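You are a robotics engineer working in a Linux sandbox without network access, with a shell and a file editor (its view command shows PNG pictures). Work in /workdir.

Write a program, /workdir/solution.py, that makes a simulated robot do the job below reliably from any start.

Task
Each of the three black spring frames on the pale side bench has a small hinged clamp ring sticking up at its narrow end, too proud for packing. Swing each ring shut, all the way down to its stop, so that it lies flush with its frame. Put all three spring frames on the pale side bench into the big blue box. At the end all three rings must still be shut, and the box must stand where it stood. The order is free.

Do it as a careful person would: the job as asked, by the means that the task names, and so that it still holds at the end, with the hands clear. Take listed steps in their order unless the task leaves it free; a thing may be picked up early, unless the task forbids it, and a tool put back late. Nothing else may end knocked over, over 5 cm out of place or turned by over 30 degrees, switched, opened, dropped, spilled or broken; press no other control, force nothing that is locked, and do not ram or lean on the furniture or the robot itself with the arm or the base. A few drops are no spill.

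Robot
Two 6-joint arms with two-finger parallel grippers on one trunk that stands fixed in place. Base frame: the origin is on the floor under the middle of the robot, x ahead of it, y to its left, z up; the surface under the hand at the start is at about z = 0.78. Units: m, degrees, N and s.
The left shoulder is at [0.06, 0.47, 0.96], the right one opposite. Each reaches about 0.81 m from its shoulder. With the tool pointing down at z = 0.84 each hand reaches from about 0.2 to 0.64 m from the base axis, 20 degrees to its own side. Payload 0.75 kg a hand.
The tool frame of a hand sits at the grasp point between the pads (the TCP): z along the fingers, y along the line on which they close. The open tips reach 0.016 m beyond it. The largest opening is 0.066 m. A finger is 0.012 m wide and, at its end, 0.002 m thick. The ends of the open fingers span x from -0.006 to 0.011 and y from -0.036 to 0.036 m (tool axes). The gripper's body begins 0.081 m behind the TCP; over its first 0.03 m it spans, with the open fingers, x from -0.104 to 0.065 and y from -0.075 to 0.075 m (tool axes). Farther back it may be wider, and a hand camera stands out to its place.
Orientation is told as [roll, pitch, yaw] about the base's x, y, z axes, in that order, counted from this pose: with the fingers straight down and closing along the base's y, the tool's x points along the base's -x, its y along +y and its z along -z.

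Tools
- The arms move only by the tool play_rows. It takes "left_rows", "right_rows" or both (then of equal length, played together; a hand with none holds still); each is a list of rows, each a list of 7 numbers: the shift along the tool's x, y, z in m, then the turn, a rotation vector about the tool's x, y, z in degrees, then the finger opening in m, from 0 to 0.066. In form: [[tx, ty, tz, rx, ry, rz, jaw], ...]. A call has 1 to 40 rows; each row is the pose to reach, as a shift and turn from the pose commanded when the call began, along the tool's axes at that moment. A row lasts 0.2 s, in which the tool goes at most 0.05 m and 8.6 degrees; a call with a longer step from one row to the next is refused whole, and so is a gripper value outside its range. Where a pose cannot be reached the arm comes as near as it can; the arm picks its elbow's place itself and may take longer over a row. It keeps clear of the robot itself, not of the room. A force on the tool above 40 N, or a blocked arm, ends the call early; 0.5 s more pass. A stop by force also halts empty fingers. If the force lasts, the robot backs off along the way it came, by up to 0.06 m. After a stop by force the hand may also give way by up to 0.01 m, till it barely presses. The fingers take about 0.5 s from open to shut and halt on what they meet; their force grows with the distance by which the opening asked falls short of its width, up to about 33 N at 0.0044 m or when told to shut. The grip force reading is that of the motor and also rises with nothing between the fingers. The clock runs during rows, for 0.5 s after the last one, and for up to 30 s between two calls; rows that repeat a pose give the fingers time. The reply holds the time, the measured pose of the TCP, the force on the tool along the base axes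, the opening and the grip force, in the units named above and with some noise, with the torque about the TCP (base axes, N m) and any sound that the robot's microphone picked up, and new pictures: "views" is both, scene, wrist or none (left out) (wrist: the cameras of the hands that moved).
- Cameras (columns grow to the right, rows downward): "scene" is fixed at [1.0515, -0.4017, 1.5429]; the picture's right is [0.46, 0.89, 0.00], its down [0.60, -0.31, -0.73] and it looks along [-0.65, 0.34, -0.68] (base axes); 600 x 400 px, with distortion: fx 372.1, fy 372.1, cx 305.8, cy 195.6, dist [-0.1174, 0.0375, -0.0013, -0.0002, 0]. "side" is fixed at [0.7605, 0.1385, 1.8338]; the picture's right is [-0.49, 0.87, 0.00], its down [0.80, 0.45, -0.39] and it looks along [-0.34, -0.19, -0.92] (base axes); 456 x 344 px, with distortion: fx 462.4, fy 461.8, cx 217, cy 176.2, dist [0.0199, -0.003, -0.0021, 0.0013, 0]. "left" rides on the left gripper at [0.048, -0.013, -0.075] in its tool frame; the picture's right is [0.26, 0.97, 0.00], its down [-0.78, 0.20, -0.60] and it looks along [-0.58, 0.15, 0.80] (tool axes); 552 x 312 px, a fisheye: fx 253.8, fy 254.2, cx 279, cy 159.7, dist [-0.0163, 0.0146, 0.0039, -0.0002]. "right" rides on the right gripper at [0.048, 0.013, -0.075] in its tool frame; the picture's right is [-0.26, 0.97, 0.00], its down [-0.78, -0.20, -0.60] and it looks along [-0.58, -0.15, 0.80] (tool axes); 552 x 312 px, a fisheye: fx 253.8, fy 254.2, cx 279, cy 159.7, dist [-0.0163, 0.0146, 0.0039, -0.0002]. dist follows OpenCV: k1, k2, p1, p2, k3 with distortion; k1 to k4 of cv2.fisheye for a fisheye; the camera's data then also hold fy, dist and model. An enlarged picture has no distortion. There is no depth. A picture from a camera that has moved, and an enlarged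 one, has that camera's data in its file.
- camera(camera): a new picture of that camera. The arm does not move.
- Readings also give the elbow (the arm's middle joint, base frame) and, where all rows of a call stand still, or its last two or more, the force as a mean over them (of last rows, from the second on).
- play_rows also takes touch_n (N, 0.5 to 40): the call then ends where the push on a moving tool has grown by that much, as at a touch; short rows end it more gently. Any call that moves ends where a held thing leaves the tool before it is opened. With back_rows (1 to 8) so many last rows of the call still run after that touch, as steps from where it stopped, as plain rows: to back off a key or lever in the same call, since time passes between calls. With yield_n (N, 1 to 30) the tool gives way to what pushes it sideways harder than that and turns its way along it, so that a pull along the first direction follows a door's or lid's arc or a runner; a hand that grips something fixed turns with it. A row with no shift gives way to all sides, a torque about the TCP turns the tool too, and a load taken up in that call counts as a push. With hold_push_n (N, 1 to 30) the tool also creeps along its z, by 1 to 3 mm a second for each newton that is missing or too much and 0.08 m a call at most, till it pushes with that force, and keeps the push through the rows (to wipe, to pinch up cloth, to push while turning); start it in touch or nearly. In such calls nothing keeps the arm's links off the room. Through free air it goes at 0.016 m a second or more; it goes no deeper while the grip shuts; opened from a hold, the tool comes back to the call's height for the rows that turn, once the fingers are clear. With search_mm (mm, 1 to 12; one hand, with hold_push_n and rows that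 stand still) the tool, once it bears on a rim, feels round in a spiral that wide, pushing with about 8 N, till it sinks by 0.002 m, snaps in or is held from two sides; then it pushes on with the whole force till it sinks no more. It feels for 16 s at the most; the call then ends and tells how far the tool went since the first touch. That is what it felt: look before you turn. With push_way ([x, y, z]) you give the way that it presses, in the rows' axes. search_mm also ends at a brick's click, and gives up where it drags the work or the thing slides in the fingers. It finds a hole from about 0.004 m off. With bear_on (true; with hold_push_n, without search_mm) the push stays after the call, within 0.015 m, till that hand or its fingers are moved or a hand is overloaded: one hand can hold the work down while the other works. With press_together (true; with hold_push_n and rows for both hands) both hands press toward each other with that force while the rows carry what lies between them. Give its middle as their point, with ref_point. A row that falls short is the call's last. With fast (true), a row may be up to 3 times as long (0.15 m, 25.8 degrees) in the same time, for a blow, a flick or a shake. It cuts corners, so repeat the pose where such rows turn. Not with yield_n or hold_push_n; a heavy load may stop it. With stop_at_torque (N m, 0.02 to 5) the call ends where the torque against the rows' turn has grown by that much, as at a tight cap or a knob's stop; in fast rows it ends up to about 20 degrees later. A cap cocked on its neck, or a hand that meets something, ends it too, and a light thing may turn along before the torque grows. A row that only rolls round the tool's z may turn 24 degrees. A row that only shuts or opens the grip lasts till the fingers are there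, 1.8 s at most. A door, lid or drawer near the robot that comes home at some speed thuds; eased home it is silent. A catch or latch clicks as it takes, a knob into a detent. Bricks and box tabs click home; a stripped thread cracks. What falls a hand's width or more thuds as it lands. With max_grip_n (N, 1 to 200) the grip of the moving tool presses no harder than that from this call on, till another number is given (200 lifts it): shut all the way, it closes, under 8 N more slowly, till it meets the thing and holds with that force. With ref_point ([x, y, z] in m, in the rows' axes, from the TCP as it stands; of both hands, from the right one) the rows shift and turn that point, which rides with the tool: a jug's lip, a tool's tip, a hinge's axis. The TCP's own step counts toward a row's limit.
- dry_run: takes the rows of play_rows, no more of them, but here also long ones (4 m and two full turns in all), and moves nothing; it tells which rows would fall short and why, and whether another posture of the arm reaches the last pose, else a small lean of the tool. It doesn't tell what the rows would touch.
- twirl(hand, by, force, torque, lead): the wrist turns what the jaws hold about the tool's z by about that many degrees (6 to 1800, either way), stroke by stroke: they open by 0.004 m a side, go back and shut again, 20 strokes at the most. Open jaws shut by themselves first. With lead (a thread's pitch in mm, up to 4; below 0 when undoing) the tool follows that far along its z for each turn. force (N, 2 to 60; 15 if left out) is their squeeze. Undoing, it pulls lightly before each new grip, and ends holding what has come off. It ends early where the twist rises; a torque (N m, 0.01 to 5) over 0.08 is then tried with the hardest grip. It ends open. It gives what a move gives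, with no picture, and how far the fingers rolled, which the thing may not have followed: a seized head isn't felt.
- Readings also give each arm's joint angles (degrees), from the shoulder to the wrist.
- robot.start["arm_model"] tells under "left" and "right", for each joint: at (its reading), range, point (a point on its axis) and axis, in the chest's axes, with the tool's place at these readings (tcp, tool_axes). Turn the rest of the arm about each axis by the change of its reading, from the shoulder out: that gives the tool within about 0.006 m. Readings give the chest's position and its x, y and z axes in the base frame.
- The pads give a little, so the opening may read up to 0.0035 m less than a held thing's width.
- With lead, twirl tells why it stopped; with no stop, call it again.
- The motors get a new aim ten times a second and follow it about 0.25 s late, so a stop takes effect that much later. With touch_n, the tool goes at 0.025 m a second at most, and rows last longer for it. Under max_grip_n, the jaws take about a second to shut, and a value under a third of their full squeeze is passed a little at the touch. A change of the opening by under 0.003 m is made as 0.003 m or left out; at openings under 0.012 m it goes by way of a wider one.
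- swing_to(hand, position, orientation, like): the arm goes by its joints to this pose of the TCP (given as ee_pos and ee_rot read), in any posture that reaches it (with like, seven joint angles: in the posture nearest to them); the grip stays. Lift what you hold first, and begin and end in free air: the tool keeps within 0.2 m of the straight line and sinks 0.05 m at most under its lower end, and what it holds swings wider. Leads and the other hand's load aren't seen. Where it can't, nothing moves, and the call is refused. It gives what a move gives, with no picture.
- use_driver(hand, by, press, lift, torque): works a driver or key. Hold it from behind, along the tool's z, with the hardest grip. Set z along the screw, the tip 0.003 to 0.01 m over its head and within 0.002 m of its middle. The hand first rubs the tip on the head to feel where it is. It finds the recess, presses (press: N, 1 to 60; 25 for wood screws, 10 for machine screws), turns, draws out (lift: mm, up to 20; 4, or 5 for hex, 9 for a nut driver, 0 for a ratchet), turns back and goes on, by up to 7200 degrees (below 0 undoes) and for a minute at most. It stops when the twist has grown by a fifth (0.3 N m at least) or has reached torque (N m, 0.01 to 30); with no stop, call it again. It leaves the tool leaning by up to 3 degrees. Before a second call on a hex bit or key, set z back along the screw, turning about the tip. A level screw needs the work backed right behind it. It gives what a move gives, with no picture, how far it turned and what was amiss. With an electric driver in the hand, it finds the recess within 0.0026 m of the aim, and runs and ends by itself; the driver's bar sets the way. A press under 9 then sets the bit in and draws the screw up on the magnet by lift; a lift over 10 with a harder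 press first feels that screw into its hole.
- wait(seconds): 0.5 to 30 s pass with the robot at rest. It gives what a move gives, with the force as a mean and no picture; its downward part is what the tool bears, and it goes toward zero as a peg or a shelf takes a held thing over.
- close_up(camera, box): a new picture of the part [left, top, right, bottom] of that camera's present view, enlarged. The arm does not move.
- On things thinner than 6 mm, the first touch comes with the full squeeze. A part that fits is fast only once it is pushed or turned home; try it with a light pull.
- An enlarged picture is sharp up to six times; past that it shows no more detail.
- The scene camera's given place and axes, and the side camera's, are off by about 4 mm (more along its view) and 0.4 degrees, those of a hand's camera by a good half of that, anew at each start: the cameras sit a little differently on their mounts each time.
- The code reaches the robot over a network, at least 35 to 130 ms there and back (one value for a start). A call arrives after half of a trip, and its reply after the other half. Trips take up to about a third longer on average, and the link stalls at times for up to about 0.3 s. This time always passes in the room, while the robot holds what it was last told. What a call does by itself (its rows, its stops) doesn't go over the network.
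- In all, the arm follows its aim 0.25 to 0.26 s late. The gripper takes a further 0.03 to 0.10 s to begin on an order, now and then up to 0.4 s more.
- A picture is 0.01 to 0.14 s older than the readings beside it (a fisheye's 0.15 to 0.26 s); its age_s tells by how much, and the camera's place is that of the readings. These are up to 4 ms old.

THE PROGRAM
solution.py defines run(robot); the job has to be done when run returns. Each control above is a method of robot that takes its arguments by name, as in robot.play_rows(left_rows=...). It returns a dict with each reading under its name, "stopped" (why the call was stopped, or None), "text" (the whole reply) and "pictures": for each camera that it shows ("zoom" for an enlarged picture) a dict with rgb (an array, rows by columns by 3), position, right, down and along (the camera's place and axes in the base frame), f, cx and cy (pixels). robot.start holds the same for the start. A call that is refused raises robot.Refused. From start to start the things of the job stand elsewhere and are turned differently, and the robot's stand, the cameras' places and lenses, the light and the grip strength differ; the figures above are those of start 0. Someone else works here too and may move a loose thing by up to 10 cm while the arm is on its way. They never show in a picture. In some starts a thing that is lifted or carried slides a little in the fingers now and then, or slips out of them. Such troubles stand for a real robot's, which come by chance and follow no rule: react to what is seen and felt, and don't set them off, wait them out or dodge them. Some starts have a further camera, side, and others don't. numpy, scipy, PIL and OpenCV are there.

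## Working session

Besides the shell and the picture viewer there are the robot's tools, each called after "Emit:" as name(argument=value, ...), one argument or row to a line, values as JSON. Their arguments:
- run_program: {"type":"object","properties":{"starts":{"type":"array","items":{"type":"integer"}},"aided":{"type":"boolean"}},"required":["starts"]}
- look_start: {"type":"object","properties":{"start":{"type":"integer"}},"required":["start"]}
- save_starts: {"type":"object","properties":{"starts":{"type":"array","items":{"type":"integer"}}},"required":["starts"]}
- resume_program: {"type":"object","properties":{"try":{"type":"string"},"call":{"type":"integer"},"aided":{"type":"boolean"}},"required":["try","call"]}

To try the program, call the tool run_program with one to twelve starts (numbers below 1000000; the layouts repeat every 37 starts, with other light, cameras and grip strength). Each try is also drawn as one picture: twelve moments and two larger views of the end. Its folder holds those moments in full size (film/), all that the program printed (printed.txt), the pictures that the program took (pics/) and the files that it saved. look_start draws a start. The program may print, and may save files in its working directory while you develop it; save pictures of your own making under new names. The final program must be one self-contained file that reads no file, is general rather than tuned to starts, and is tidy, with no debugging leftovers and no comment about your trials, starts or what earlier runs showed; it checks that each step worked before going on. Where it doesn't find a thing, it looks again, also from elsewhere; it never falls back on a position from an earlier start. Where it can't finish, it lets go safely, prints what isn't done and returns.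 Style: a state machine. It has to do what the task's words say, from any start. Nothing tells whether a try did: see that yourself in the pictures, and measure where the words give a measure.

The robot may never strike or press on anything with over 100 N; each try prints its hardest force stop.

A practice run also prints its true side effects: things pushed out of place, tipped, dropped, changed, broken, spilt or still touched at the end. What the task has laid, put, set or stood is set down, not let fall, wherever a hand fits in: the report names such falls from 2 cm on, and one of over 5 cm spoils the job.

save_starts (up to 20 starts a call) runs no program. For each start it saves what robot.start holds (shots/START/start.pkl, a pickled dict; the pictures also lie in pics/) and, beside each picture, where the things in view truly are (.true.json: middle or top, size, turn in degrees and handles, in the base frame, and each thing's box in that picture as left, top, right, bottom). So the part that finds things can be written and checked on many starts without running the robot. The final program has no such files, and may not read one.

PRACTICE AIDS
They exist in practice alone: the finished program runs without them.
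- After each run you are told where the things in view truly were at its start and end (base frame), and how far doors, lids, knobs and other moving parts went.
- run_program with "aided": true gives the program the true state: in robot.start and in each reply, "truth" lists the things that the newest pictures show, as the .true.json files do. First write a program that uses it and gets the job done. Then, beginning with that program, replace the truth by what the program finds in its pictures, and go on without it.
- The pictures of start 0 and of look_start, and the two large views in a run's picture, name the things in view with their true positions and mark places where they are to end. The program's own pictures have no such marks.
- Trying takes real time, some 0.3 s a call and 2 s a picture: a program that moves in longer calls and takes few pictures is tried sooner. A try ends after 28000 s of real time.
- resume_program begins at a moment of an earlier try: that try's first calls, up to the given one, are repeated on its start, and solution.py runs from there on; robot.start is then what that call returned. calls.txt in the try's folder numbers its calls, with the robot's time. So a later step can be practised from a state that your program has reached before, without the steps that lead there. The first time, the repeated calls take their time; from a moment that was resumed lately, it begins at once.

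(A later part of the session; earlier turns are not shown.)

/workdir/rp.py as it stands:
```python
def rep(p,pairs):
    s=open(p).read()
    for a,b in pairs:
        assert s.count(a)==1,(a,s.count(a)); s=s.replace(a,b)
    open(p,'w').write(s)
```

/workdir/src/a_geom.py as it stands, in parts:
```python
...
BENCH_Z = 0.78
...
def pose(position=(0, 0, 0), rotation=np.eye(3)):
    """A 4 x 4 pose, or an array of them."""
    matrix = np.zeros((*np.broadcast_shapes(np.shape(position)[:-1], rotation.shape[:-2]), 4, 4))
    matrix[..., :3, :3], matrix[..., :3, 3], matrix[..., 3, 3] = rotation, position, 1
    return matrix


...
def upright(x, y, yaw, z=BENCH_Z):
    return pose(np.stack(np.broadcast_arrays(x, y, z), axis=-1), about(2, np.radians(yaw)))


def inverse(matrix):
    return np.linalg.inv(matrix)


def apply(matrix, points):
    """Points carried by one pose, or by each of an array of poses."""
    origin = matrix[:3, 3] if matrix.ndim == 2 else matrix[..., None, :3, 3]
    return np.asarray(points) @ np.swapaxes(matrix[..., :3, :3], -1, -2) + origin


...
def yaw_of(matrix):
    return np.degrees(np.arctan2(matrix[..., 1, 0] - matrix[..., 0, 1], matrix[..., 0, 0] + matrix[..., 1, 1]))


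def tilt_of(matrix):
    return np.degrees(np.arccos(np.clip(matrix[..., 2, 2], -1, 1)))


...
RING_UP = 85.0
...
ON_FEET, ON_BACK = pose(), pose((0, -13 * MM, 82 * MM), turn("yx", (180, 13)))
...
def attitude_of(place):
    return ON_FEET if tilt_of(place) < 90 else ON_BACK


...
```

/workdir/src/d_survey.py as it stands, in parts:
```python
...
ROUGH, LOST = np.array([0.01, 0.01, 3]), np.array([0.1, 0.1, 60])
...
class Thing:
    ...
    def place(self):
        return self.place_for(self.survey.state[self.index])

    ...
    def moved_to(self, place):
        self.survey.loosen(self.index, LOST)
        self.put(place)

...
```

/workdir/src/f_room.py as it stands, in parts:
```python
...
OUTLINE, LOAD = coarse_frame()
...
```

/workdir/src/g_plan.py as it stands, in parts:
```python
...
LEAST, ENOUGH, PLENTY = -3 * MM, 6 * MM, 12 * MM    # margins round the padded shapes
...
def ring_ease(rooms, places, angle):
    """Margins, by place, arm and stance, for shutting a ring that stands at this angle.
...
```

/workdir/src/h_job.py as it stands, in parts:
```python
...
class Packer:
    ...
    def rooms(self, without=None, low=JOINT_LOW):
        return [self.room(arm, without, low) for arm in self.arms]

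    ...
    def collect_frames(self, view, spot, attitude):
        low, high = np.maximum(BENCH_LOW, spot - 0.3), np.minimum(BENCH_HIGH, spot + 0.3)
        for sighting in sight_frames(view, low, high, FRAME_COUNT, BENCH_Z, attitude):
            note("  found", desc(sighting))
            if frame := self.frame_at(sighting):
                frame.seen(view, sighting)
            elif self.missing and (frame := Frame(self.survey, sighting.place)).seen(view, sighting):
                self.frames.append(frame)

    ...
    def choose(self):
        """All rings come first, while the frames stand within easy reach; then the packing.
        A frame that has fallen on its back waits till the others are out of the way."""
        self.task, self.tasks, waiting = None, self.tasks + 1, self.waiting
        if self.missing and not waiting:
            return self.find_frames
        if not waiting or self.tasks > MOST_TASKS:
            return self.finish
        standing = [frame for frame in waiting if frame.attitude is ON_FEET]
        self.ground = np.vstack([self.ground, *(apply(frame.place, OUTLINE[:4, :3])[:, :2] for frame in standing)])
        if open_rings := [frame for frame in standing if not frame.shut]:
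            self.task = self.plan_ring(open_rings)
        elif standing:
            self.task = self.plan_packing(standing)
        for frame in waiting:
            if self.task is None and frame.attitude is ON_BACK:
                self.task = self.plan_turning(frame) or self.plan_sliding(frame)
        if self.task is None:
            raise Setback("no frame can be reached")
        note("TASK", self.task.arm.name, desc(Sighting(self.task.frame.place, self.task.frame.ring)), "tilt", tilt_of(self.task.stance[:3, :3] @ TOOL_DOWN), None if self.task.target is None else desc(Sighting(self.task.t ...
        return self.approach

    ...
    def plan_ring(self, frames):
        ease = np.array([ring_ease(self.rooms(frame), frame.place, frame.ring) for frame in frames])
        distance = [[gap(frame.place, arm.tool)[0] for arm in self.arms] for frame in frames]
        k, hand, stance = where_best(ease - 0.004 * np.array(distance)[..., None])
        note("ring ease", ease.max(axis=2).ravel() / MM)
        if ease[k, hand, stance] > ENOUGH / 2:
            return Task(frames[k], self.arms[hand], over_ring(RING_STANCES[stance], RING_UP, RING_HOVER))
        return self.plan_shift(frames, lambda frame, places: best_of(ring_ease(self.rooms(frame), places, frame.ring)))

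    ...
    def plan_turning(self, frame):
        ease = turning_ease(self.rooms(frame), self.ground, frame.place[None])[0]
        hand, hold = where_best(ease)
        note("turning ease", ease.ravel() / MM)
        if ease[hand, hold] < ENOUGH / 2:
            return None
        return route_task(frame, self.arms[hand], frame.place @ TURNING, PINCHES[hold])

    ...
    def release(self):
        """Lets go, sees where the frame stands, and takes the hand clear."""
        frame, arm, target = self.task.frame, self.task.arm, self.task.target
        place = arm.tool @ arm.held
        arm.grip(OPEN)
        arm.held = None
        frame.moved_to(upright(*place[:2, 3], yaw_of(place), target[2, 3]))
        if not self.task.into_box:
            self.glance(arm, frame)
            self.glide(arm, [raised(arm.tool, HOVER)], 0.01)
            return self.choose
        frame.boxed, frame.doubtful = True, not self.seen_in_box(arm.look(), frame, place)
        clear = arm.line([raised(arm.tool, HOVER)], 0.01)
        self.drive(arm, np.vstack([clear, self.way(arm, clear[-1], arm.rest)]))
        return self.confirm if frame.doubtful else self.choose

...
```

```bash
cd /workdir && cat src/a_geom.py src/d_survey.py src/e_control.py
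```

```text
import itertools
from contextlib import suppress
from dataclasses import dataclass
from functools import cached_property

import cv2
import numpy as np
from scipy.interpolate import PchipInterpolator
from scipy.linalg import block_diag
from scipy.ndimage import map_coordinates
from scipy.spatial import ConvexHull, cKDTree
from scipy.spatial.transform import Rotation

MM = 0.001
BENCH_Z = 0.78
TOOL_DOWN = np.diag([-1.0, 1.0, -1.0])


# ---------------------------------------------------------------- poses

def pose(position=(0, 0, 0), rotation=np.eye(3)):
    """A 4 x 4 pose, or an array of them."""
    matrix = np.zeros((*np.broadcast_shapes(np.shape(position)[:-1], rotation.shape[:-2]), 4, 4))
    matrix[..., :3, :3], matrix[..., :3, 3], matrix[..., 3, 3] = rotation, position, 1
    return matrix


def about(axis, radians):
    """The rotation about axis 0, 1 or 2 for one angle or an array of them."""
    i, j = (axis + 1) % 3, (axis + 2) % 3
    matrix = np.zeros((*np.shape(radians), 3, 3))
    matrix[..., axis, axis] = 1
    matrix[..., i, i] = matrix[..., j, j] = np.cos(radians)
    matrix[..., j, i], matrix[..., i, j] = np.sin(radians), -np.sin(radians)
    return matrix


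def turn(axes, degrees):
    return Rotation.from_euler(axes, degrees, degrees=True).as_matrix()


def upright(x, y, yaw, z=BENCH_Z):
    return pose(np.stack(np.broadcast_arrays(x, y, z), axis=-1), about(2, np.radians(yaw)))


def inverse(matrix):
    return np.linalg.inv(matrix)


def apply(matrix, points):
    """Points carried by one pose, or by each of an array of poses."""
    origin = matrix[:3, 3] if matrix.ndim == 2 else matrix[..., None, :3, 3]
    return np.asarray(points) @ np.swapaxes(matrix[..., :3, :3], -1, -2) + origin


def raised(matrix, height):
    return pose((0, 0, height)) @ matrix


def rotation_vector(rotation):
    return Rotation.from_matrix(rotation).as_rotvec(degrees=True)


def from_vector(degrees):
    return Rotation.from_rotvec(degrees, degrees=True).as_matrix()


def yaw_of(matrix):
    return np.degrees(np.arctan2(matrix[..., 1, 0] - matrix[..., 0, 1], matrix[..., 0, 0] + matrix[..., 1, 1]))


def tilt_of(matrix):
    return np.degrees(np.arccos(np.clip(matrix[..., 2, 2], -1, 1)))


def wrap(degrees):
    return (degrees + 180) % 360 - 180


def gap(a, b):
    """Distance and angle between two poses."""
    return (np.linalg.norm(a[:3, 3] - b[:3, 3]),
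            np.linalg.norm(rotation_vector(a[:3, :3].T @ b[:3, :3])))


def blend(a, b, share):
    change = rotation_vector(a[:3, :3].T @ b[:3, :3])
    return pose(a[:3, 3] + share * (b[:3, 3] - a[:3, 3]), a[:3, :3] @ from_vector(share * change))


def polyline(corners, spacing):
    corners = np.asarray(corners, float)
    return np.vstack([np.linspace(a, b, int(np.linalg.norm(b - a) / spacing) + 2)
                      for a, b in zip(corners, corners[1:])])


# ---------------------------------------------------------------- the spring frame
# Its own axes: x along the hinge, y toward the narrow end, z up from its feet.
# The shape is a union of small spheres, rows of (x, y, z, radius).

PIVOT = np.array([0.0, 14.0, 74.0]) * MM
RING_UP = 85.0
# A frame rests in one of two attitudes: on its feet, or on its back, on the hinge's discs and the wide end's caps.
ON_FEET, ON_BACK = pose(), pose((0, -13 * MM, 82 * MM), turn("yx", (180, 13)))
SPRINGS = np.array([[33.1, 59.3], [-33.1, 59.3], [55.1, -59.1], [-55.1, -59.1]]) * MM
SPRING_PHASES = (141, 316, 90, 267)
COIL_TURNS = (0, 0.5, 0.75, 1, 1.25, 1.5, 2, 2.5, 3, 3.25, 3.5, 3.75, 4, 4.5)
COIL_RADII = (5.9, 5.9, 8.0, 13.5, 17.7, 19.6, 21.1, 21.4, 20.9, 19.4, 15.6, 8.9, 5.9, 5.7)
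COIL_HEIGHTS = (1.0, 1.0, 1.0, 2.8, 6.0, 11.0, 22.6, 34.9, 46.6, 51.8, 55.4, 57.1, 56.5, 55.6)
RAIL = np.array([[47.0, -62.0, 64.1], [23.6, -38.7, 67.7], [22.6, -13.8, 70.8],
                 [22.8, 32.5, 70.4], [25.8, 58.2, 61.6]])


def spheres(centres, radius):
    return np.c_[centres, np.full(len(centres), radius)] * MM


def circle(radius, start=0, end=360, spacing=1.5):
    angles = np.radians(np.arange(start, end, np.degrees(spacing / radius)))
    return radius * np.c_[np.cos(angles), np.sin(angles)]


def body_shape():
    parts = []
    turns = np.linspace(0, COIL_TURNS[-1], 300)
    radii = PchipInterpolator(COIL_TURNS, COIL_RADII)(turns)
    heights = PchipInterpolator(COIL_TURNS, COIL_HEIGHTS)(turns)
    for (x, y), phase in zip(SPRINGS / MM, SPRING_PHASES):
        angles = 2 * np.pi * turns + np.radians(phase)
        parts.append(spheres(np.c_[x + radii * np.cos(angles), y + radii * np.sin(angles), heights], 2))
        for radius, z in ((8.0, 64.1), (4.0, 65.5), (4.5, 60.0)):
            cap = circle(radius) + (x, y)
            parts.append(spheres(np.c_[cap, np.full(len(cap), z)], 2))
    across = np.linspace(-1, 1, 70)
    parts.append(spheres(np.c_[47 * across, 10.9 * across ** 2 - 66, np.full(70, 59.6)], 2))
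    parts.append(spheres(polyline([(-29, 64.2, 60.6), (29, 64.2, 60.6)], 1.5), 2))
    parts.append(spheres(polyline([(-38, 14, 74), (38, 14, 74)], 2), 4))
    for side in (-1, 1):
        parts.append(spheres(polyline(RAIL * (side, 1, 1), 1.5), 2.8))
        for x in (21.5, 23.9):
            parts.append(spheres(polyline([(side * x, -5, 70.7), (side * x, 29, 70.5)], 2), 4))
        for x, radius in ((14.5, 11.8), (17.5, 11.8), (20.5, 11.8), (23.5, 11.8), (26.5, 11.8),
                          (28.5, 9.5), (31, 5.3), (33.5, 5.3), (36, 5.3), (39.2, 1.9)):
            disc = circle(radius, spacing=2) + PIVOT[1:] / MM
            parts.append(spheres(np.c_[np.full(len(disc), side * x), disc], 2))
    return np.vstack(parts)


def ring_shape():
    """The shut ring, counted from the pivot."""
    band = circle(13.9, -55, 235, 1.2) + (0, 21.6)
    lugs = polyline([(9.3, -8), (9.3, 10)], 1.5)
    outline = np.vstack([band, lugs, lugs * (-1, 1)])
    return np.vstack([spheres(np.c_[outline, np.full(len(outline), z)], 1)
                      for z in np.linspace(-9.3, 9.3, 13)])


BODY, RING = body_shape(), ring_shape()
RADII = np.r_[BODY[:, 3], RING[:, 3]]
RADIUS_GROUPS = [np.flatnonzero(RADII == radius) for radius in np.unique(RADII)]


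def attitude_of(place):
    return ON_FEET if tilt_of(place) < 90 else ON_BACK


def frame_points(ring_angle):
    return np.vstack([BODY[:, :3], RING[:, :3] @ turn("x", ring_angle).T + PIVOT])



# ---------------------------------------------------------------- where things truly are

# Standard deviations: of the joints' offsets and the camera's mount, of a sighting, and of a thing's x, y, yaw.
ARM_ERRORS = np.r_[1, 0.8, 0.8, 3, 2, 5, np.full(3, 2.5 * MM), np.full(3, 0.2)]
SIGHT_ERRORS = np.repeat([0.5 * MM, 0.25], 3)
ROUGH, LOST = np.array([0.01, 0.01, 3]), np.array([0.1, 0.1, 60])
UNLIKELY = 30.0     # squared misfit, in standard deviations, from which a sighting is not believed


class Survey:
    """A Kalman filter over each arm's errors (joint offsets, camera mount) and each thing's x, y, yaw."""

    def __init__(self):
        self.state, self.spread = np.zeros(0), np.zeros((0, 0))

    def enter(self, errors):
        index = len(self.state) + np.arange(len(errors))
        self.state = np.r_[self.state, np.zeros(len(errors))]
        self.spread = np.pad(self.spread, (0, len(errors)))
        self.loosen(index, errors)
        return index

    def loosen(self, index, errors):
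        self.spread[index, index] += errors ** 2

    def weigh(self, index, misfit, noise):
        """Takes in a misfit, a function of these states, unless it is too unlikely."""
        start, prior = self.state[index], self.spread[np.ix_(index, index)]
        steps, guess = np.diag(np.sqrt(np.diag(prior)) / 100), start
        for _ in range(3):
            error = misfit(guess)
            slopes = np.array([(misfit(guess + step) - error) / step.sum() for step in steps]).T
            error -= slopes @ (guess - start)
            weight = np.linalg.inv(slopes @ prior @ slopes.T + noise)
            gain = self.spread[:, index] @ slopes.T @ weight
            guess = start - gain[index] @ error
        self.surprise = error @ weight @ error
        if self.surprise > 30:
            return False
        self.state -= gain @ error
        self.spread -= gain @ slopes @ self.spread[index]
        self.spread = (self.spread + self.spread.T) / 2
        return True


class Thing:
    """Something that rests in a known attitude at a known height."""

    def __init__(self, survey, place, errors):
        self.survey, self.index = survey, survey.enter(errors)
        self.put(place)
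        self.z = BENCH_Z

    @property
    def place(self):
        return self.place_for(self.survey.state[self.index])

    def place_for(self, state):
        return upright(*state, self.z) @ self.attitude

    def put(self, place):
        self.attitude = attitude_of(place)
        footing = place @ inverse(self.attitude)
        self.survey.state[self.index], self.z = (*footing[:2, 3], yaw_of(footing)), footing[2, 3]

    def moved_to(self, place):
        self.survey.loosen(self.index, LOST)
        self.put(place)

    def seen(self, view, sighting):
        """Takes in a sighting by a hand's camera; tells whether it fits a resting thing."""
        def misfit(state):
            expected = view.pose @ inverse(view.camera_for(state[:-3])) @ self.place_for(state[-3:])
            return change_between(expected, sighting.place)

        distance = gap(view.pose, sighting.place)[0]
        noise = sighting.spread + np.diag(SIGHT_ERRORS ** 2) * max(1, distance / 0.25) ** 2
        index = np.r_[view.index, self.index]
        if self.survey.weigh(index, misfit, noise):
            return True
        self.survey.loosen(self.index, LOST)
        return self.survey.weigh(index, misfit, noise) or self.survey.weigh(index, misfit, 16 * noise)


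class Frame(Thing):
    def __init__(self, survey, place):
        super().__init__(survey, place, LOST)
        self.ring, self.presses, self.shut = RING_UP * (self.attitude is ON_FEET), 0, False
        self.boxed, self.doubtful = False, False    # doubtful: let go in the box, but not seen standing there


class HandView(View):
    """A picture of a hand's camera, placed as the survey has it."""

    def __init__(self, picture, arm):
        super().__init__(picture)
        self.index, self.linkage, self.joints = arm.index, arm.as_read, arm.joints
        self.mount = inverse(self.linkage.tool(self.joints)) @ self.pose
        self.pose = self.camera_for(arm.survey.state[self.index])

    def camera_for(self, errors):
        return self.linkage.tool(self.joints + errors[:6]) @ pose(errors[6:9], from_vector(errors[9:])) @ self.mount


# ---------------------------------------------------------------- driving an arm

ROW_SHIFT, ROW_TURN, ROWS_PER_CALL = 0.046, 8.0, 40


def steps_between(a, b, shift, angle):
    distance, turned = gap(a, b)
    count = int(max(1, np.ceil(distance / shift), np.ceil(turned / angle)))
    return [blend(a, b, k / count) for k in range(1, count + 1)]


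def stretched(joints):
    """Then friction alone can read as a force that stops the arm, above all while the shoulder lifts slowly."""
    return joints[2] < JOINT_LOW[2] + 3


class Arm:
    """Drives one arm along joint paths, leading each joint by as much as friction holds it back."""

    def __init__(self, robot, name, survey):
        self.robot, self.name, self.survey, self.reading = robot, name, survey, robot.start
        self.side = 1 if name == "left" else -1
        self.index = survey.enter(ARM_ERRORS)
        self.model = robot.start["arm_model"][name], np.array(robot.start["chest position"])
        self.as_read = Linkage(*self.model)
        self.command, self.jaw = self.read_tool, OPEN
        self.held = None        # the pose of a held frame in the tool's axes
        self.mount = inverse(self.read_tool) @ View(robot.start["pictures"][name]).pose
        self.rest = self.as_read.solve(pose((0.3, self.as_read.shoulder[1], 1.16), TOOL_DOWN))
        self.way = np.ones(6, int)      # for each joint, whether it last rose
        self.learnt = np.zeros((2, 6))  # corrections of the lags
        self.lifting_shoulder = LIFTING_SHOULDER

    def read(self, what):
        return self.reading[f"{self.name}_{what}"]

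    @property
    def read_tool(self):
        return pose(self.read("ee_pos"), turn("xyz", self.read("ee_rot")) @ TOOL_DOWN)

    @property
    def joints(self):
        return self.as_read.solve(self.read_tool)

    @property
    def linkage(self):
        return Linkage(*self.model, self.survey.state[self.index[:6]])

    @property
    def tool(self):
        """Where the tool truly is, as far as the survey knows."""
        return self.linkage.tool(self.joints)

    def look(self):
        reply = self.robot.camera(camera=self.name)
        note("     T", reply.get("t"), true_things(reply))
        return HandView(reply["pictures"][self.name], self)

    def reach(self, joints):
        return np.linalg.norm(apply(self.as_read.tool(joints), (0, 0, -0.1))[:2] - self.as_read.shoulder[:2])

    def lags(self, joints):
        """Where the joints come to rest beside their command, after falling and after rising in angle."""
        reach = self.reach(joints)
        friction = np.array([(0.2, 0.35 + 4.2 * reach, 0.85, 0.17, 0.25, 0.18),
                             (-0.15, 1.4 * reach - 0.46, -0.05, -0.19, -0.2, -0.16)])
        sag = np.array([(0, 2.0 * reach, 0.1, 0, 0, 0), (0, 0.8 * reach, 0.1, 0, 0, 0)])
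        return friction + sag * (self.held is not None) + self.learnt

    def swing(self, joints):
        """Goes to these joints by an absolute command, so that the commanded pose is known afterwards."""
        self.command = self.as_read.tool(joints - self.lags(joints).mean(axis=0))
        angles = Rotation.from_matrix(self.command[:3, :3] @ TOOL_DOWN).as_euler("xyz", degrees=True)
        for _ in range(3):
            self.reading = self.robot.swing_to(hand=self.name, position=self.command[:3, 3].tolist(),
                                               orientation=angles.tolist(), like=list(self.read("joint angles")))
            if not self.reading["stopped"]:
                return
            note("SWINGSTOP", self.reading["t"], self.reading["stopped"])

    def play(self, commands):
        """Sends these commanded poses as rows; tells why they were stopped, if they were."""
        for first in range(0, len(commands), ROWS_PER_CALL):
            batch = commands[first:first + ROWS_PER_CALL]
            moves = [inverse(self.command) @ command for command in batch]
            rows = [[*move[:3, 3].tolist(), *rotation_vector(move[:3, :3]).tolist(), self.jaw] for move in moves]
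            self.reading = self.robot.play_rows(**{f"{self.name}_rows": rows})
            self.command = batch[-1]
            if reason := self.reading["stopped"]:
                note("STOP", self.reading["t"], reason, self.read("contact_force"), self.joints, self.way)
                self.swing(self.joints)
                return reason
        return None

    def leading(self, path):
        """The commands that take the joints along a path, and hold them at its end."""
        commands, turning_point = [self.command], self.joints
        for joints in path:
            moved = np.abs(joints - turning_point) > 0.1
            self.way = np.where(moved, joints > turning_point, self.way)
            turning_point = np.where(moved, joints, turning_point)
            command = self.as_read.tool(joints - self.lags(joints)[self.way, range(6)])
            commands += steps_between(commands[-1], command, ROW_SHIFT, ROW_TURN)
        return commands[1:] + commands[-1:]

    def follow(self, path):
        """One row for each set of joints in the path; tells whether nothing but friction stopped them."""
        for _ in range(4):
            reason = self.play(self.leading(path))
            far_out = self.joints[1] > LIFTING_SHOULDER or self.joints[2] < JOINT_LOW[2] + 11
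            if not reason or "force" not in reason or not far_out:
                return not reason
            if self.miss(path[-1]) < 8 * MM:
                return True
            ahead = path[np.argmin(span(self.joints, path)):]
            path = ahead[(len(ahead) - 1) % 2::2]
        return False

    def miss(self, joints):
        return gap(self.read_tool, self.as_read.tool(joints))[0]

    def learn(self, joints):
        """Takes in by how much a move through free air has missed these joints."""
        note("   lag", self.name, int(self.held is not None), self.way, self.joints, self.joints - joints + self.learnt[self.way, range(6)], "miss", (self.read_tool - self.as_read.tool(joints))[:3, 3] / MM, self.read("contact_force"))
        self.learnt[self.way, range(6)] += 0.7 * np.clip(self.joints - joints, -1, 1)

    def settle(self, joints, tolerance):
        """Works off what is left of the way to these joints, in free air."""
        for _ in range(3):
            self.learn(joints)
            if self.miss(joints) < tolerance or stretched(joints) or not self.follow(joints[None]):
                return

    def setting(self, place, least=-np.inf, most=np.inf):
        """The joints that put the held frame there, in a stretched arm with the shoulder's angle limited."""
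        joints = self.linkage.solve(place @ inverse(self.held))
        if not stretched(joints):
            return joints
        return self.linkage.with_shoulder(joints, np.clip(joints[1], least, most), self.held[:3, 3])

    def grip(self, jaw):
        self.jaw = jaw
        self.play([self.command])

    def line(self, tools, step):
        """The joint path along straight lines from here through these tool poses."""
        corners = [self.tool, *tools]
        poses = [tool for a, b in zip(corners, corners[1:]) for tool in steps_between(a, b, step, 5)]
        return self.linkage.solve(np.array(poses))
```

```bash
cd /workdir && cat src/b_vision.py src/d_arm.py; cat exflip.py exlimit.py build.sh
```

```text
# ---------------------------------------------------------------- pictures

class View:
    """One picture with its camera."""

    def __init__(self, picture):
        self.rgb = np.asarray(picture["rgb"])
        self.size = np.array(self.rgb.shape[1::-1])
        self.pose = pose(picture["position"], np.c_[picture["right"], picture["down"], picture["along"]])
        self.focal = np.array([picture["f"], picture.get("fy", picture["f"])])
        self.centre = np.array([picture["cx"], picture["cy"]])
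        self.fisheye = picture.get("model") == "fisheye"
        self.dist = picture.get("dist", np.zeros(5))

    def project(self, points):
        """Pixels of these points, and the pixels per metre at each."""
        local = (np.atleast_2d(points) - self.pose[:3, 3]) @ self.pose[:3, :3]
        distance = np.linalg.norm(local, axis=1)
        if self.fisheye:
            off_axis = np.hypot(local[:, 0], local[:, 1]) + 1e-12
            angle = np.arctan2(off_axis, local[:, 2])
            bent = angle * np.polyval([*self.dist[3::-1], 1], np.minimum(angle, 1.6) ** 2)
            flat = local[:, :2] * (bent / off_axis)[:, None]
            scale = self.focal[0] / distance
        else:
            depth = np.maximum(local[:, 2], 1e-3)
            x, y = local[:, 0] / depth, local[:, 1] / depth
            k1, k2, p1, p2, k3 = self.dist
            r2 = np.minimum(x * x + y * y, 2.0)
            gain = 1 + r2 * (k1 + r2 * (k2 + r2 * k3))
            flat = np.c_[x * gain + 2 * p1 * x * y + p2 * (r2 + 2 * x * x),
                         y * gain + p1 * (r2 + 2 * y * y) + 2 * p2 * x * y]
            scale = self.focal[0] * np.sqrt(distance / depth) / depth
        return flat * self.focal + self.centre, scale

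    def shows(self, pixels, border=0):
        return np.all((pixels >= border) & (pixels <= self.size - 1 - border), axis=1)

    def sample(self, image, pixels, outside=0.0):
        values = np.full(len(pixels), outside, np.float32)
        seen = self.shows(pixels)
        columns, rows = np.round(pixels[seen]).astype(int).T
        values[seen] = image[rows, columns]
        return values

    @cached_property
    def brightness(self):
        return cv2.GaussianBlur(self.rgb.max(axis=2).astype(np.float32), (0, 0), 0.6)

    def darkness(self, width):
        """How much darker than its surroundings each thin thing is (0 to 1), and where that tells."""
        width = int(np.clip(width, 7, 121)) | 1
        kernel = cv2.getStructuringElement(cv2.MORPH_ELLIPSE, (width, width))
        ground = cv2.morphologyEx(self.brightness, cv2.MORPH_CLOSE, kernel)
        lit = ground > 0.45 * np.percentile(ground, 85)
        return np.clip((1 - self.brightness / (ground + 1)) / 0.6, 0, 1) * lit, lit

    @cached_property
    def edges(self):
        """Sub-pixel outline points of dark things, with normals toward the bright side."""
        window = np.ones((7, 7), np.uint8)
        high, low = cv2.dilate(self.brightness, window), cv2.erode(self.brightness, window)
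        level = self.brightness - (high + low) / 2
        strong = (low < 0.6 * high) & (high - low > 0.2 * np.percentile(self.brightness, 85))
        return crossings(level, strong, self.brightness)

    @cached_property
    def blueness(self):
        """Excess of blue over green with the colour cast taken out, and that as a share of both."""
        _, green, blue = cv2.split(cv2.GaussianBlur(self.rgb.astype(np.float32), (0, 0), 0.8))
        pale = green >= np.percentile(green, 90)
        green *= np.clip(np.median(blue[pale] / (green[pale] + 1)), 0.8, 1.12)
        return blue - green, (blue - green) / (blue + green + 16)

    def expose_for_blue(self):
        """Cuts off what is brighter than most of the box, so that its shaded inside counts as lit."""
        blue = self.brightness[self.blueness[1] > 0.11]
        self.brightness = np.minimum(self.brightness, np.percentile(blue, 75) if blue.size else 255)

    @cached_property
    def blue_edges(self):
        """Sub-pixel outline points of blue things, with normals toward the blue side."""
        excess, share = self.blueness
        window = np.ones((7, 7), np.uint8)
        level = excess - (cv2.dilate(excess, window) + cv2.erode(excess, window)) / 2
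        return crossings(level, (cv2.dilate(share, window) > 0.11) & (cv2.erode(share, window) < 0.06), excess)


def crossings(level, allowed, image):
    """Where level changes sign, and the direction in which image rises there."""
    slope = np.dstack([cv2.Sobel(image, cv2.CV_32F, 1, 0), cv2.Sobel(image, cv2.CV_32F, 0, 1)])
    points, normals = [], []
    for step, here, there in (((0, 1), level[:-1, :-1], level[1:, :-1]),
                              ((1, 0), level[:-1, :-1], level[:-1, 1:])):
        rows, columns = np.nonzero((here * there < 0) & allowed[:-1, :-1])
        share = here[rows, columns] / (here[rows, columns] - there[rows, columns])
        points.append(np.c_[columns, rows] + share[:, None] * step)
        normals.append(slope[rows, columns] + slope[rows + step[1], columns + step[0]])
    normals = np.vstack(normals)
    return np.vstack(points), normals / (np.linalg.norm(normals, axis=1, keepdims=True) + 1e-9)


# ---------------------------------------------------------------- fitting a model

MIDDLE = np.array([0, 0, 0.05])


def nudged(place, change):
    """A thing's pose shifted by change[:3] and turned by change[3:6] about its middle."""
    centre = apply(place, MIDDLE)
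    rotation = from_vector(change[3:6])
    return pose(centre + change[:3] - rotation @ centre, rotation) @ place


def change_between(a, b):
    return np.r_[apply(b, MIDDLE) - apply(a, MIDDLE), rotation_vector(b[:3, :3] @ a[:3, :3].T)]


def fitting_step(slopes, error, gate, change, freedom):
    """A robust Gauss-Newton step, and the covariance that the picture leaves of the pose."""
    weighted = slopes / (1 + (2 * error / gate) ** 2)
    firmness = weighted @ slopes.T
    step = np.linalg.solve(firmness / gate ** 2 + np.diag(freedom ** -2.0),
                           weighted @ error / gate ** 2 + change / freedom ** 2)
    vague = np.diag(np.repeat([0.3, 60], 3) ** -2.0)
    return step, np.linalg.inv(firmness[:6, :6] * min(1, 100 / (len(error) + 1)) + vague)


# ---------------------------------------------------------------- finding frames

# How far a fit may stray from its guess: in x, y, z, in the turn about each, and in the ring's angle.
FREE_FIT = np.array([0.03, 0.03, 0.03, 6, 6, 10, 20])
KNOWN_RING_FIT = np.array([0.03, 0.03, 0.03, 6, 6, 10, 0.1])
STANDING_FIT = np.array([0.03, 0.03, 0.002, 0.3, 0.3, 10, 20])
PROBES = BODY[np.unique(np.round(BODY[:, :3] / 0.008), axis=0, return_index=True)[1], :3]


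@dataclass
class Sighting:
    place: np.ndarray
    ring: float
    support: float = 0.0    # share of the visible outline that lies on an edge of the picture
    visible: float = 0.0    # share of the outline that can be seen at all
    spread: np.ndarray = None

    @property
    def likely(self):
        """Good enough to tell that a frame is there, though not to measure it."""
        return self.support > 0.35 and self.visible > 0.25

    @property
    def sure(self):
        """Good enough for a frame that is expected there, and may be half hidden by the fingers."""
        return self.support > 0.5 and self.visible > 0.25

    @property
    def certain(self):
        """Good enough for a frame that was not known to be there."""
        return self.support > 0.7 and self.visible > 0.45


def search_frames(view, low, high, count, floor, attitude):
    """The likeliest poses of resting frames whose middles lie between two corners."""
    pitch, rim, layer, probes = 0.003, 36, 0.008, apply(attitude, PROBES)
    xs, ys = (np.arange(a - rim * pitch, b + rim * pitch, pitch) for a, b in zip(low, high))
    grid = np.stack(np.meshgrid(xs, ys, indexing="ij"), axis=-1).reshape(-1, 2)
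    nearest = np.clip(view.pose[:2, 3], low, high)
    dark, _ = view.darkness(0.04 * view.project([*nearest, floor + 0.07])[1][0])
    layers = []
    for z in np.arange(0, probes[:, 2].max() + layer, layer):
        pixels, _ = view.project(np.c_[grid, np.full(len(grid), floor + z)])
        plan = view.sample(dark, pixels).reshape(len(xs), len(ys))
        layers.append(cv2.GaussianBlur(plan, (0, 0), 0.9) - 0.9 * cv2.GaussianBlur(plan, (0, 0), 6))
    shape = np.array([len(xs), len(ys)]) - 2 * rim
    best, best_yaw = np.full(shape, -1.0, np.float32), np.zeros(shape)
    for yaw in range(0, 360, 5):
        cells = np.round(probes @ turn("z", yaw).T / (pitch, pitch, layer)).astype(int) + (rim, rim, 0)
        score = np.zeros(shape, np.float32)
        for i, j, k in cells:
            score += layers[k][i:i + shape[0], j:j + shape[1]]
        best_yaw[score > best] = yaw
        best = np.maximum(best, score)
    found = []
    for _ in range(count):
        i, j = np.unravel_index(np.argmax(best), shape)
        if best[i, j] < 0.04 * len(PROBES):
            break
        found.append(upright(xs[i + rim], ys[j + rim], best_yaw[i, j], floor) @ attitude)
        best[max(i - 8, 0):i + 9, max(j - 8, 0):j + 9] = -1
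    return found


def nearest_spheres(pixels, radii, points):
    """For each point its distance from the frame's outline and the sphere that forms it there."""
    distance, index = np.full(len(points), np.inf), np.zeros(len(points), int)
    for group in RADIUS_GROUPS:
        reach, member = cKDTree(pixels[group]).query(points)
        reach -= radii[group[member]]
        closer = reach < distance
        distance[closer], index[closer] = reach[closer], group[member[closer]]
    return distance, index


def silhouette(view, place, ring, part=slice(None)):
    pixels, scale = view.project(apply(place, frame_points(ring)[part]))
    mask = np.zeros(view.rgb.shape[:2], np.uint8)
    seen = view.shows(pixels, -20)
    for (u, v), radius in zip(np.round(pixels[seen] * 16), (scale * RADII[part])[seen] * 16):
        cv2.circle(mask, (int(u), int(v)), int(radius), 1, -1, cv2.LINE_8, 4)
    return mask


def fit_frame(view, place, ring, freedom=FREE_FIT, gates=(8, 8, 6, 6, 5, 4, 4, 3, 3, 2, 2, 1.5, 1.5, 1.2)):
    """Moves the model till its outline lies on the picture's edges."""
    def model(change, index=slice(None)):
        local = frame_points(ring + change[6])[index]
        pixels, scale = view.project(apply(nudged(place, change), local))
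        return pixels, scale * RADII[index]

    change, steps = np.zeros(7), np.diag([1e-4] * 3 + [0.05] * 4)
    pixels, _ = model(change)
    per_mm = view.project(apply(place, MIDDLE))[1][0] * MM
    points, normals = view.edges
    near = cKDTree(pixels[::5]).query(points)[0] < 20 * per_mm
    thin = max(1, near.sum() // 2000)
    points, normals = points[near][::thin], normals[near][::thin]
    if len(points) < 60:
        return Sighting(place, ring)
    for gate in gates:
        gate = max(gate * per_mm, 1.2)
        pixels, radii = model(change)
        error, index = nearest_spheres(pixels, radii, points)
        outward = points - pixels[index]
        facing = np.sum(outward * normals, axis=1) > 0.5 * np.linalg.norm(outward, axis=1)
        used = facing & (np.abs(error) < gate)
        error, index, targets = error[used], index[used], points[used]
        slopes = []
        for step in steps:
            pixels, radii = model(change + step, index)
            slopes.append((np.linalg.norm(targets - pixels, axis=1) - radii - error) / step.sum())
        step, spread = fitting_step(np.array(slopes), error, gate, change, freedom)
        change -= 1.3 * step
    place, ring = nudged(place, change), ring + change[6]
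    return Sighting(place, ring, *judge(view, place, ring), spread)


def judge(view, place, ring):
    """A sighting's support and its visible share."""
    mask = silhouette(view, place, ring).astype(np.float32)
    soft = cv2.GaussianBlur(mask, (0, 0), 0.7)
    outline, inward = crossings(soft - 0.5, np.ones(mask.shape, bool), soft)
    pixels, scale = view.project(apply(place, PROBES))
    _, lit = view.darkness(0.04 * scale.mean())
    clear = view.sample(cv2.erode(lit.astype(np.uint8), np.ones((5, 5))), outline) > 0
    points, normals = view.edges
    if clear.sum() < 60 or not len(points):
        return 0.0, 0.0
    distance, index = cKDTree(points).query(outline[clear])
    met = (distance < max(1.3, 0.8 * MM * scale.mean())) & (np.sum(normals[index] * inward[clear], axis=1) < -0.5)
    return met.mean(), clear.mean() * view.shows(pixels).mean()


def ring_angle(view, place):
    """The ring's angle that best explains the dark pixels round the hinge."""
    dark, lit = view.darkness(0.05 * view.project(apply(place, PIVOT))[1][0])
    evidence = (dark - 0.5) * lit * (1 - silhouette(view, place, 0, slice(len(BODY))))
    angles = np.arange(-4, 105, 6.0)
    scores = [np.sum(evidence * silhouette(view, place, angle, slice(len(BODY), None))) for angle in angles]
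    return angles[np.argmax(scores)]


def sight_frame(view, guess, ring):
    """Pose and ring angle of a frame that is within a centimetre or so of the guess."""
    rough = fit_frame(view, guess, ring)
    if rough.support < 0.35 or attitude_of(guess) is ON_BACK:
        return rough
    return fit_frame(view, rough.place, ring_angle(view, rough.place), FREE_FIT, (3, 2, 2, 1.5, 1.5, 1.2, 1, 1))


def sight_frames(view, low, high, count, floor=BENCH_Z, attitude=ON_FEET):
    """All frames that this picture shows between two corners, the surest first."""
    def vacant(place):
        return all(spacing(other.place, place) > -0.025 for other in found)

    found = []
    for guess in search_frames(view, low, high, 3 * count + 1, floor, attitude):
        if len(found) < count and vacant(guess):
            sighting = sight_frame(view, guess, RING_UP if attitude is ON_FEET else 0)
            if sighting.certain and vacant(sighting.place):
                found.append(sighting)
    return found


# ---------------------------------------------------------------- the arms

OPEN = 0.066
ELBOW_OFFSET = 11.23
JOINT_HIGH = np.array([120, 66, 165, 150, 121, 168])
JOINT_LOW = np.array([-120, -60, 46, -150, 14, -168])
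STRETCHED_LOW = np.array([-120, -60, 23, -150, 14, -168])    # only to reach into the box
LIFTING_SHOULDER = 42.0     # farther out, the shoulder's friction may keep it from lifting a frame


def slack(joints, low=JOINT_LOW):
    """How many degrees the joints keep from their limits."""
    return np.minimum(joints - low, JOINT_HIGH - joints).min(axis=-1)


class Linkage:
    """Kinematics of one arm. Joints: swing, shoulder, elbow, forearm roll, wrist bend, wrist roll.
    Each truly stands at its reading plus its offset."""

    def __init__(self, model, chest, offsets=np.zeros(6)):
        self.offsets = offsets
        shoulder, elbow, wrist = (np.array(model["point"][k]) for k in (1, 3, 5))
        self.shoulder = shoulder + chest
        self.upper = np.linalg.norm(elbow - shoulder)
        self.fore = np.linalg.norm(wrist - elbow)
        self.hand = np.linalg.norm(model["tcp"] - wrist)

    def solve(self, tools):
        """The joints for one tool pose or an array of them; out of reach, the elbow is beyond its limit."""
        axes = tools[..., :3, :3]
        x, y, z = np.moveaxis(tools[..., :3, 3] - self.hand * axes[..., 2] - self.shoulder, -1, 0)
        bend = (x * x + y * y + z * z - self.upper ** 2 - self.fore ** 2) / (2 * self.upper * self.fore)
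        bend = np.maximum(np.arccos(np.clip(bend, -1, 1)), np.radians(STRETCHED_LOW[2] - ELBOW_OFFSET - 4))
        lean = np.arctan2(np.hypot(x, y), z) - np.arctan2(self.fore * np.sin(bend),
                                                          self.upper + self.fore * np.cos(bend))
        swing = np.arctan2(y, x)
        wrist = np.swapaxes(about(2, swing) @ about(1, lean + bend), -1, -2) @ axes
        joints = np.degrees(np.stack([swing, lean, bend, np.arctan2(wrist[..., 1, 2], wrist[..., 0, 2]),
                                      np.arccos(np.clip(wrist[..., 2, 2], -1, 1)),
                                      np.arctan2(wrist[..., 2, 1], -wrist[..., 2, 0])], axis=-1))
        return joints + (0, -ELBOW_OFFSET, ELBOW_OFFSET, 0, 0, 0) - self.offsets

    def chain(self, joints):
        """Poses of forearm and wrist, both at the wrist's axis, and of the tool."""
        swing, shoulder, elbow, roll, bend, spin = np.moveaxis(np.radians(joints + self.offsets), -1, 0)
        upper = about(2, swing) @ about(1, shoulder + np.radians(ELBOW_OFFSET))
        fore = about(2, swing) @ about(1, shoulder + elbow) @ about(2, roll)
        wrist = fore @ about(1, bend)
        centre = self.shoulder + self.upper * upper[..., 2] + self.fore * fore[..., 2]
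        return (pose(centre, fore), pose(centre, wrist),
                pose(centre + self.hand * wrist[..., 2], wrist @ about(2, spin)))

    def tool(self, joints):
        return self.chain(joints)[2]

    def with_shoulder(self, joints, shoulder, point):
        """Nearly the same posture at another shoulder angle, with a point in the tool's axes kept in place."""
        marks = point + np.vstack([np.zeros(3), 0.01 * np.eye(3), -0.01 * np.eye(3)])
        wanted, steps = apply(self.tool(joints), marks), np.delete(np.eye(6), 1, axis=0)
        joints = np.r_[joints[0], shoulder, joints[2:]]
        for _ in range(3):
            misses = apply(self.tool(np.vstack([joints, joints + 0.1 * steps])), marks) - wanted
            slopes = (misses[1:] - misses[0]).reshape(5, -1) / 0.1
            joints -= np.linalg.lstsq(slopes.T, misses[0].ravel(), rcond=None)[0] @ steps
        return joints


# DEV: lays the last frame on its back, to practise what follows
MOST_SETBACKS, MOST_TASKS = 24, 100
_frng = np.random.default_rng(int(_t.time() * 1000) % 100000)
_plan_packing, _right, _flips = Packer.plan_packing, Packer.right, []
_UP, _OVER = list(range(0, 91, 15)), [105, 120, 135, 150, 165, 178, 186]
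_FLIP_STANCES = np.array([[pinch(a, facing) @ pose((0, 0, 0.004)) for a in (*_UP, *[90] * 9, 90, *_OVER)] for facing in (0, 180)])
def _flip_route(start, goal):
    base = goal @ inverse(rolled(193))
    base = upright(*base[:2, 3], yaw_of(base))
    return np.vstack([start @ np.array([rolled(a) for a in _UP]),
                      sliding_route(raised(start @ rolled(90), 0.02), raised(base @ rolled(90), 0.02)),
                      base @ np.array([rolled(a) for a in (90, *_OVER)])])
def _flip_plan(self, frames):
    if len(frames) == 1 and len(self.boxed) == 2 and len(_flips) < 2:
        frame = frames[0]
        x, y, yaw = _frng.uniform((0.28, -0.3, -80), (0.48, 0.3, 80), (300, 3)).T
        goals = upright(x, y, yaw + yaw_of(frame.place) + 180) @ ON_BACK
        routes = np.array([_flip_route(frame.place, goal) for goal in goals])
        ease = route_ease(self.rooms(frame), routes, _FLIP_STANCES)
        note("FLIP options", int((ease > 3 * MM).sum()))
        if ease.max() > 3 * MM:
            k, hand, hold = where_best((ease > 3 * MM) * _frng.uniform(size=ease.shape))
            task = Task(frame, self.arms[hand], _FLIP_STANCES[hold, 0], routes[k, -1], route=(routes[k] @ _FLIP_STANCES[hold])[1:])
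            task.flip = True
            return task
        _flips.append(0)
        task = self.plan_shift(frames, lambda frame, places: _frng.uniform(0, 0.01, len(places)))
        if task: return task
    return _plan_packing(self, frames)
def right(self):
    if not getattr(self.task, "flip", False):
        return _right(self)
    _flips.append(1)
    frame, arm = self.task.frame, self.task.arm
    arm.grip(PINCH_OPENING)
    self.glide(arm, [raised(frame.place @ self.task.stance, 0.024)], 0.008, 2 * MM)
    self.glide(arm, [frame.place @ self.task.stance], 0.006)
    arm.grip(0.0)
    note("  FLIP pinched", arm.read("gripper_width") / MM); arm.look()
    for part in (slice(0, 6), slice(6, 15), slice(15, None)):
        self.glide(arm, self.task.route[part], 0.008)
        note("  FLIP part", arm.read("gripper_width") / MM, arm.read("contact_force")); arm.look(); self.fixed_view("scene")
    arm.grip(PINCH_OPENING)
    self.glide(arm, [raised(arm.tool, 1.5 * HOVER)], 0.012)
    note("  FLIPPED to", desc(Sighting(self.task.target, 0))); arm.look()
    raise Setback("dev flip")
Packer.plan_packing, Packer.right = _flip_plan, right


def run(robot):
    packer = Packer(robot)
    state = packer.find_box
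    while state:
        note("STATE", state.__name__, max(arm.reading["t"] for arm in packer.arms), clock())
        if _t.time() - _T0 > 4200 and state != packer.finish:
            print("DEV: wall limit"); return
        try:
            state = state()
        except (Setback, robot.Refused, ValueError) as setback:
            print("Setback:", setback)
            note("SETBACK", setback)
            state = None if state == packer.finish else packer.recover
#!/bin/bash
cd /workdir && cat src/*.py "$@" > solution.py && python -m py_compile solution.py && wc -l solution.py
```

```bash
cd /workdir && cp -r src src_bak_038 && cat > /tmp/e1.py <<'EOF'
import sys; sys.path.insert(0,'/workdir')
from rp import rep
rep('src/d_survey.py',[
('''        return upright(*state, self.z) @ self.attitude
''','''        return upright(*state, self.z) @ self.lean @ self.attitude
'''),
('''        self.attitude = attitude_of(place)
        footing''','''        self.attitude, self.lean = attitude_of(place), pose()
        footing'''),
('''class Frame(Thing):
    def __init__(self, survey, place):
        super().__init__(survey, place, LOST)
        self.ring, self.presses, self.shut = RING_UP * (self.attitude is ON_FEET), 0, False
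        self.boxed, self.doubtful = False, False    # doubtful: let go in the box, but not seen standing there
''','''class Frame(Thing):
    def __init__(self, survey, place, astray):
        super().__init__(survey, place, LOST)
        self.ring, self.presses, self.shut = RING_UP * (self.attitude is ON_FEET), 0, False
        self.astray = astray                        # lost and found again, so it may have fallen
        self.boxed, self.doubtful = False, False    # doubtful: let go in the box, but not seen standing there

    @property
    def leaning(self):
        return tilt_of(self.lean) > 0

    def seen(self, view, sighting):
        """A fallen frame may have come to rest leaning, against something or with a foot off the bench."""
        if self.astray and not self.boxed and sighting.certain:
            footing = sighting.place @ inverse(self.attitude)
            level = upright(*footing[:2, 3], yaw_of(footing), self.z)
            self.lean = inverse(level) @ footing if LEANS[0] < tilt_of(footing) < LEANS[1] else pose()
        return super().seen(view, sighting)
'''),
('''is not believed
''','''is not believed
LEANS = 4.0, 30.0   # tilts at which a frame is taken to lean
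'''),
])
rep('src/h_job.py',[
('''            elif self.missing and (frame := Frame(self.survey, sighting.place)).seen(view, sighting):''',
 '''            elif self.missing and (frame := Frame(self.survey, sighting.place, self.tasks > 0)).seen(view, sighting):'''),
('''        self.ground = np.vstack([self.ground, *(apply(frame.place, OUTLINE[:4, :3])[:, :2] for frame in standing)])
''','''        feet = [apply(frame.place, OUTLINE[:4, :3])[:, :2] for frame in standing if not frame.leaning]
        self.ground = np.vstack([self.ground, *feet])
'''),
('''        ease = np.array([ring_ease(self.rooms(frame), frame.place, frame.ring) for frame in frames])
''','''        """A frame that leans, or whose ring is hard to get at, is first moved to a better spot."""
        ease = np.array([ring_ease(self.rooms(frame), frame.place, frame.ring) for frame in frames])
        ease[[frame.leaning for frame in frames]] = -1.0
'''),
('''        if ease[hand, hold] < ENOUGH / 2:
            return None''','''        if frame.leaning or ease[hand, hold] < ENOUGH / 2:
            return None'''),
('''        frame.moved_to(upright(*place[:2, 3], yaw_of(place), target[2, 3]))
''','''        frame.moved_to(upright(*place[:2, 3], yaw_of(place), target[2, 3] if self.task.into_box else BENCH_Z))
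'''),
])
EOF
python /tmp/e1.py; grep -n "Frame(" *.py src/*.py | grep -v "^good_\|^solution" | head; cat exmodel.py; cat exp.py | head -60; cat src/0_debug.py
```

```text
ov3.py:8:    f=Frame(P.survey,upright(*foot)@ON_BACK); P.frames=[f]; out=''
ov5.py:5:f=Frame(P.survey,upright(*foot)@ON_BACK); P.frames=[f]
pl3.py:8:    for x,y,yaw in fr: P.frames.append(Frame(P.survey,upright(x,y,yaw)))
pl4.py:18:    for x,y,yaw in fr: P.frames.append(Frame(P.survey,upright(x,y,yaw)))
pl8.py:5:for x,y,yaw in fr: P.frames.append(Frame(P.survey,upright(x,y,yaw)))
src/d_survey.py:88:class Frame(Thing):
src/h_job.py:174:            elif self.missing and (frame := Frame(self.survey, sighting.place, self.tasks > 0)).seen(view, sighting):

MODEL={'left': {'at': [49.34, 3.15, 0.0, 69.31, -0.05, 108.13, 49.18], 'range': [[-175.0, 175.0], [-104.0, 70.0], [0.0, 0.0], [2.0, 178.0], [-175.0, 175.0], [-105.0, 126.0], [-175.0, 175.0]], 'point': [[0.06, 0.47, -0.048], [0.06, 0.47, 0.0], [0.06, 0.47, 0.0], [0.1095, 0.4124, 0.2963], [0.2338, 0.2677, 0.3565], [0.2959, 0.1954, 0.3867], [0.2952, 0.1963, 0.2819]], 'axis': [[0.0, 0.0, -1.0], [0.7585, 0.6516, 0.0], [0.0, 0.0, 0.0], [0.7585, 0.6516, 0.0], [-0.6213, 0.7233, -0.3013], [0.7584, 0.6518, 0.0008], [0.0062, -0.0083, 0.9999]], 'slides': [False, False, False, False, False, False, False], 'tcp': [0.2947, 0.1971, 0.1869], 'tool_axes': [[-1.0, 0.0017, 0.0054], [0.0017, 1.0, 0.0083], [-0.0054, 0.0083, -1.0]]}, 'right': {'at': [60.82, 27.88, 0.0, 32.48, 0.08, 120.34, 60.69], 'range': [[-175.0, 175.0], [-104.0, 70.0], [0.0, 0.0], [2.0, 178.0], [-175.0, 175.0], [-105.0, 126.0], [-175.0, 175.0]], 'point': [[0.06, -0.47, -0.0481], [0.06, -0.47, 0.0], [0.06, -0.47, 0.0], [0.1541, -0.3016, 0.2373], [0.2388, -0.1498, 0.3362], [0.2812, -0.0739, 0.3857], [0.2805,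 -0.075, 0.2809]], 'axis': [[0.0, 0.0, 1.0], [-0.8731, 0.4876, 0.0], [0.0, 0.0, 0.0], [-0.8731, 0.4876, 0.0], [0.4238, 0.7588, 0.4945], [-0.8734, 0.487, 0.0013], [-0.0071, -0.0102, -0.9999]], 'slides': [False, False, False, False, False, False, False], 'tcp': [0.2799, -0.0759, 0.1859], 'tool_axes': [[-1.0, -0.0021, 0.0063], [-0.0022, 0.9999, -0.0101], [-0.0063, -0.0102, -0.9999]]}}
CHEST=[0.0, 0.0001, 0.96]
class Shim:
    def __init__(s,robot):
        s.r=robot; s.start=dict(robot.start); s.start['arm_model']=MODEL; s.start['chest position']=CHEST
        s.start['pictures']={h:robot.camera(camera=h)['pictures'][h] for h in (H,)}
    def __getattr__(s,k): return getattr(s.r,k)
def run(robot):
    A=Arm(Shim(robot),H,Survey()); A.jaw=0.0; T0=A.tool; p0=T0[:3,3]
    def tr():
        t=robot.camera(camera=H).get('truth') or []
        return min([x for x in t if x['name']=='spring frame'],key=lambda x:np.linalg.norm(np.array(x['centre'])-A.tool[:3,3]),default=None)
    f=tr(); d=np.array([-np.sin(np.radians(f['yaw'])),np.cos(np.radians(f['yaw'])),0]); d*=np.sign((np.array(f['centre'])-p0)@d)
    R=np.c_[np.cross(d,(0,0,1)),d,(0,0,1)]; print('w',A.read('gripper_width'),(np.array(f['centre'])-p0)@R*1000)
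    A.swing(A.joints)
    last=[A.tool]
    def go(points,look=True,step=0.008):
        tools=[pose(p0+R@(0,y/1000,z/1000),from_vector(-a*R[:,0])@T0[:3,:3]) for y,z,a in points]
        corners=last+tools; last[0]=tools[-1]
        path=A.linkage.solve(np.array([t for a,b in zip(corners,corners[1:]) for t in steps_between(a,b,step,5)]))
        ok=A.follow(path); f=tr() if look else None
        print(points[-1],'at',(A.tool[:3,3]-p0)@R*1000,'w %.1f'%(1000*A.read('gripper_width')),'F',np.array(A.read('contact_force'))@R,f and (((np.array(f['centre'])-p0)@R*1000),f['yaw'],f['tilt']),ok)
        return ok
    plan(go,A)
import numpy as np, time as _t
np.set_printoptions(precision=2, suppress=True, linewidth=220)
_T0=_t.time()
def note(*a): print(*[f'{x:.1f}' if isinstance(x,float) else x for x in a],file=open('log.txt','a'))
def clock(): return f"wall {_t.time()-_T0:.0f} cpu {_t.process_time():.0f} at {_t.strftime('%H:%M:%S')}"
def _xy(g): return apply(g.place, PIVOT * (0, 0, 1))[:2]
def desc(g): return f"({_xy(g)[0]*1000:.1f} {_xy(g)[1]*1000:.1f} {g.place[2,3]*1000:.1f}) yaw {yaw_of(g.place):.1f} tilt {tilt_of(g.place):.1f} ring {g.ring:.1f} sup {g.support:.2f} vis {g.visible:.2f}"
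_N=[0]
def true_things(r):
    out=''
    for t in r.get('truth') or []:
        if t['centre'][1]<0.58:
            c=' '.join(f'{1000*v:.0f}' for v in t['centre'])
            if t['name']=='seat post clamp': out+=f" ring {t['now']}|"
            elif 'frame' in t['name']: out+=f" {t['name'][-3:]} {c} y{t['yaw']:.0f} t{t['tilt']}|"
    if out==_N[0]: return 'same'
    _N[0]=out
    return out
```

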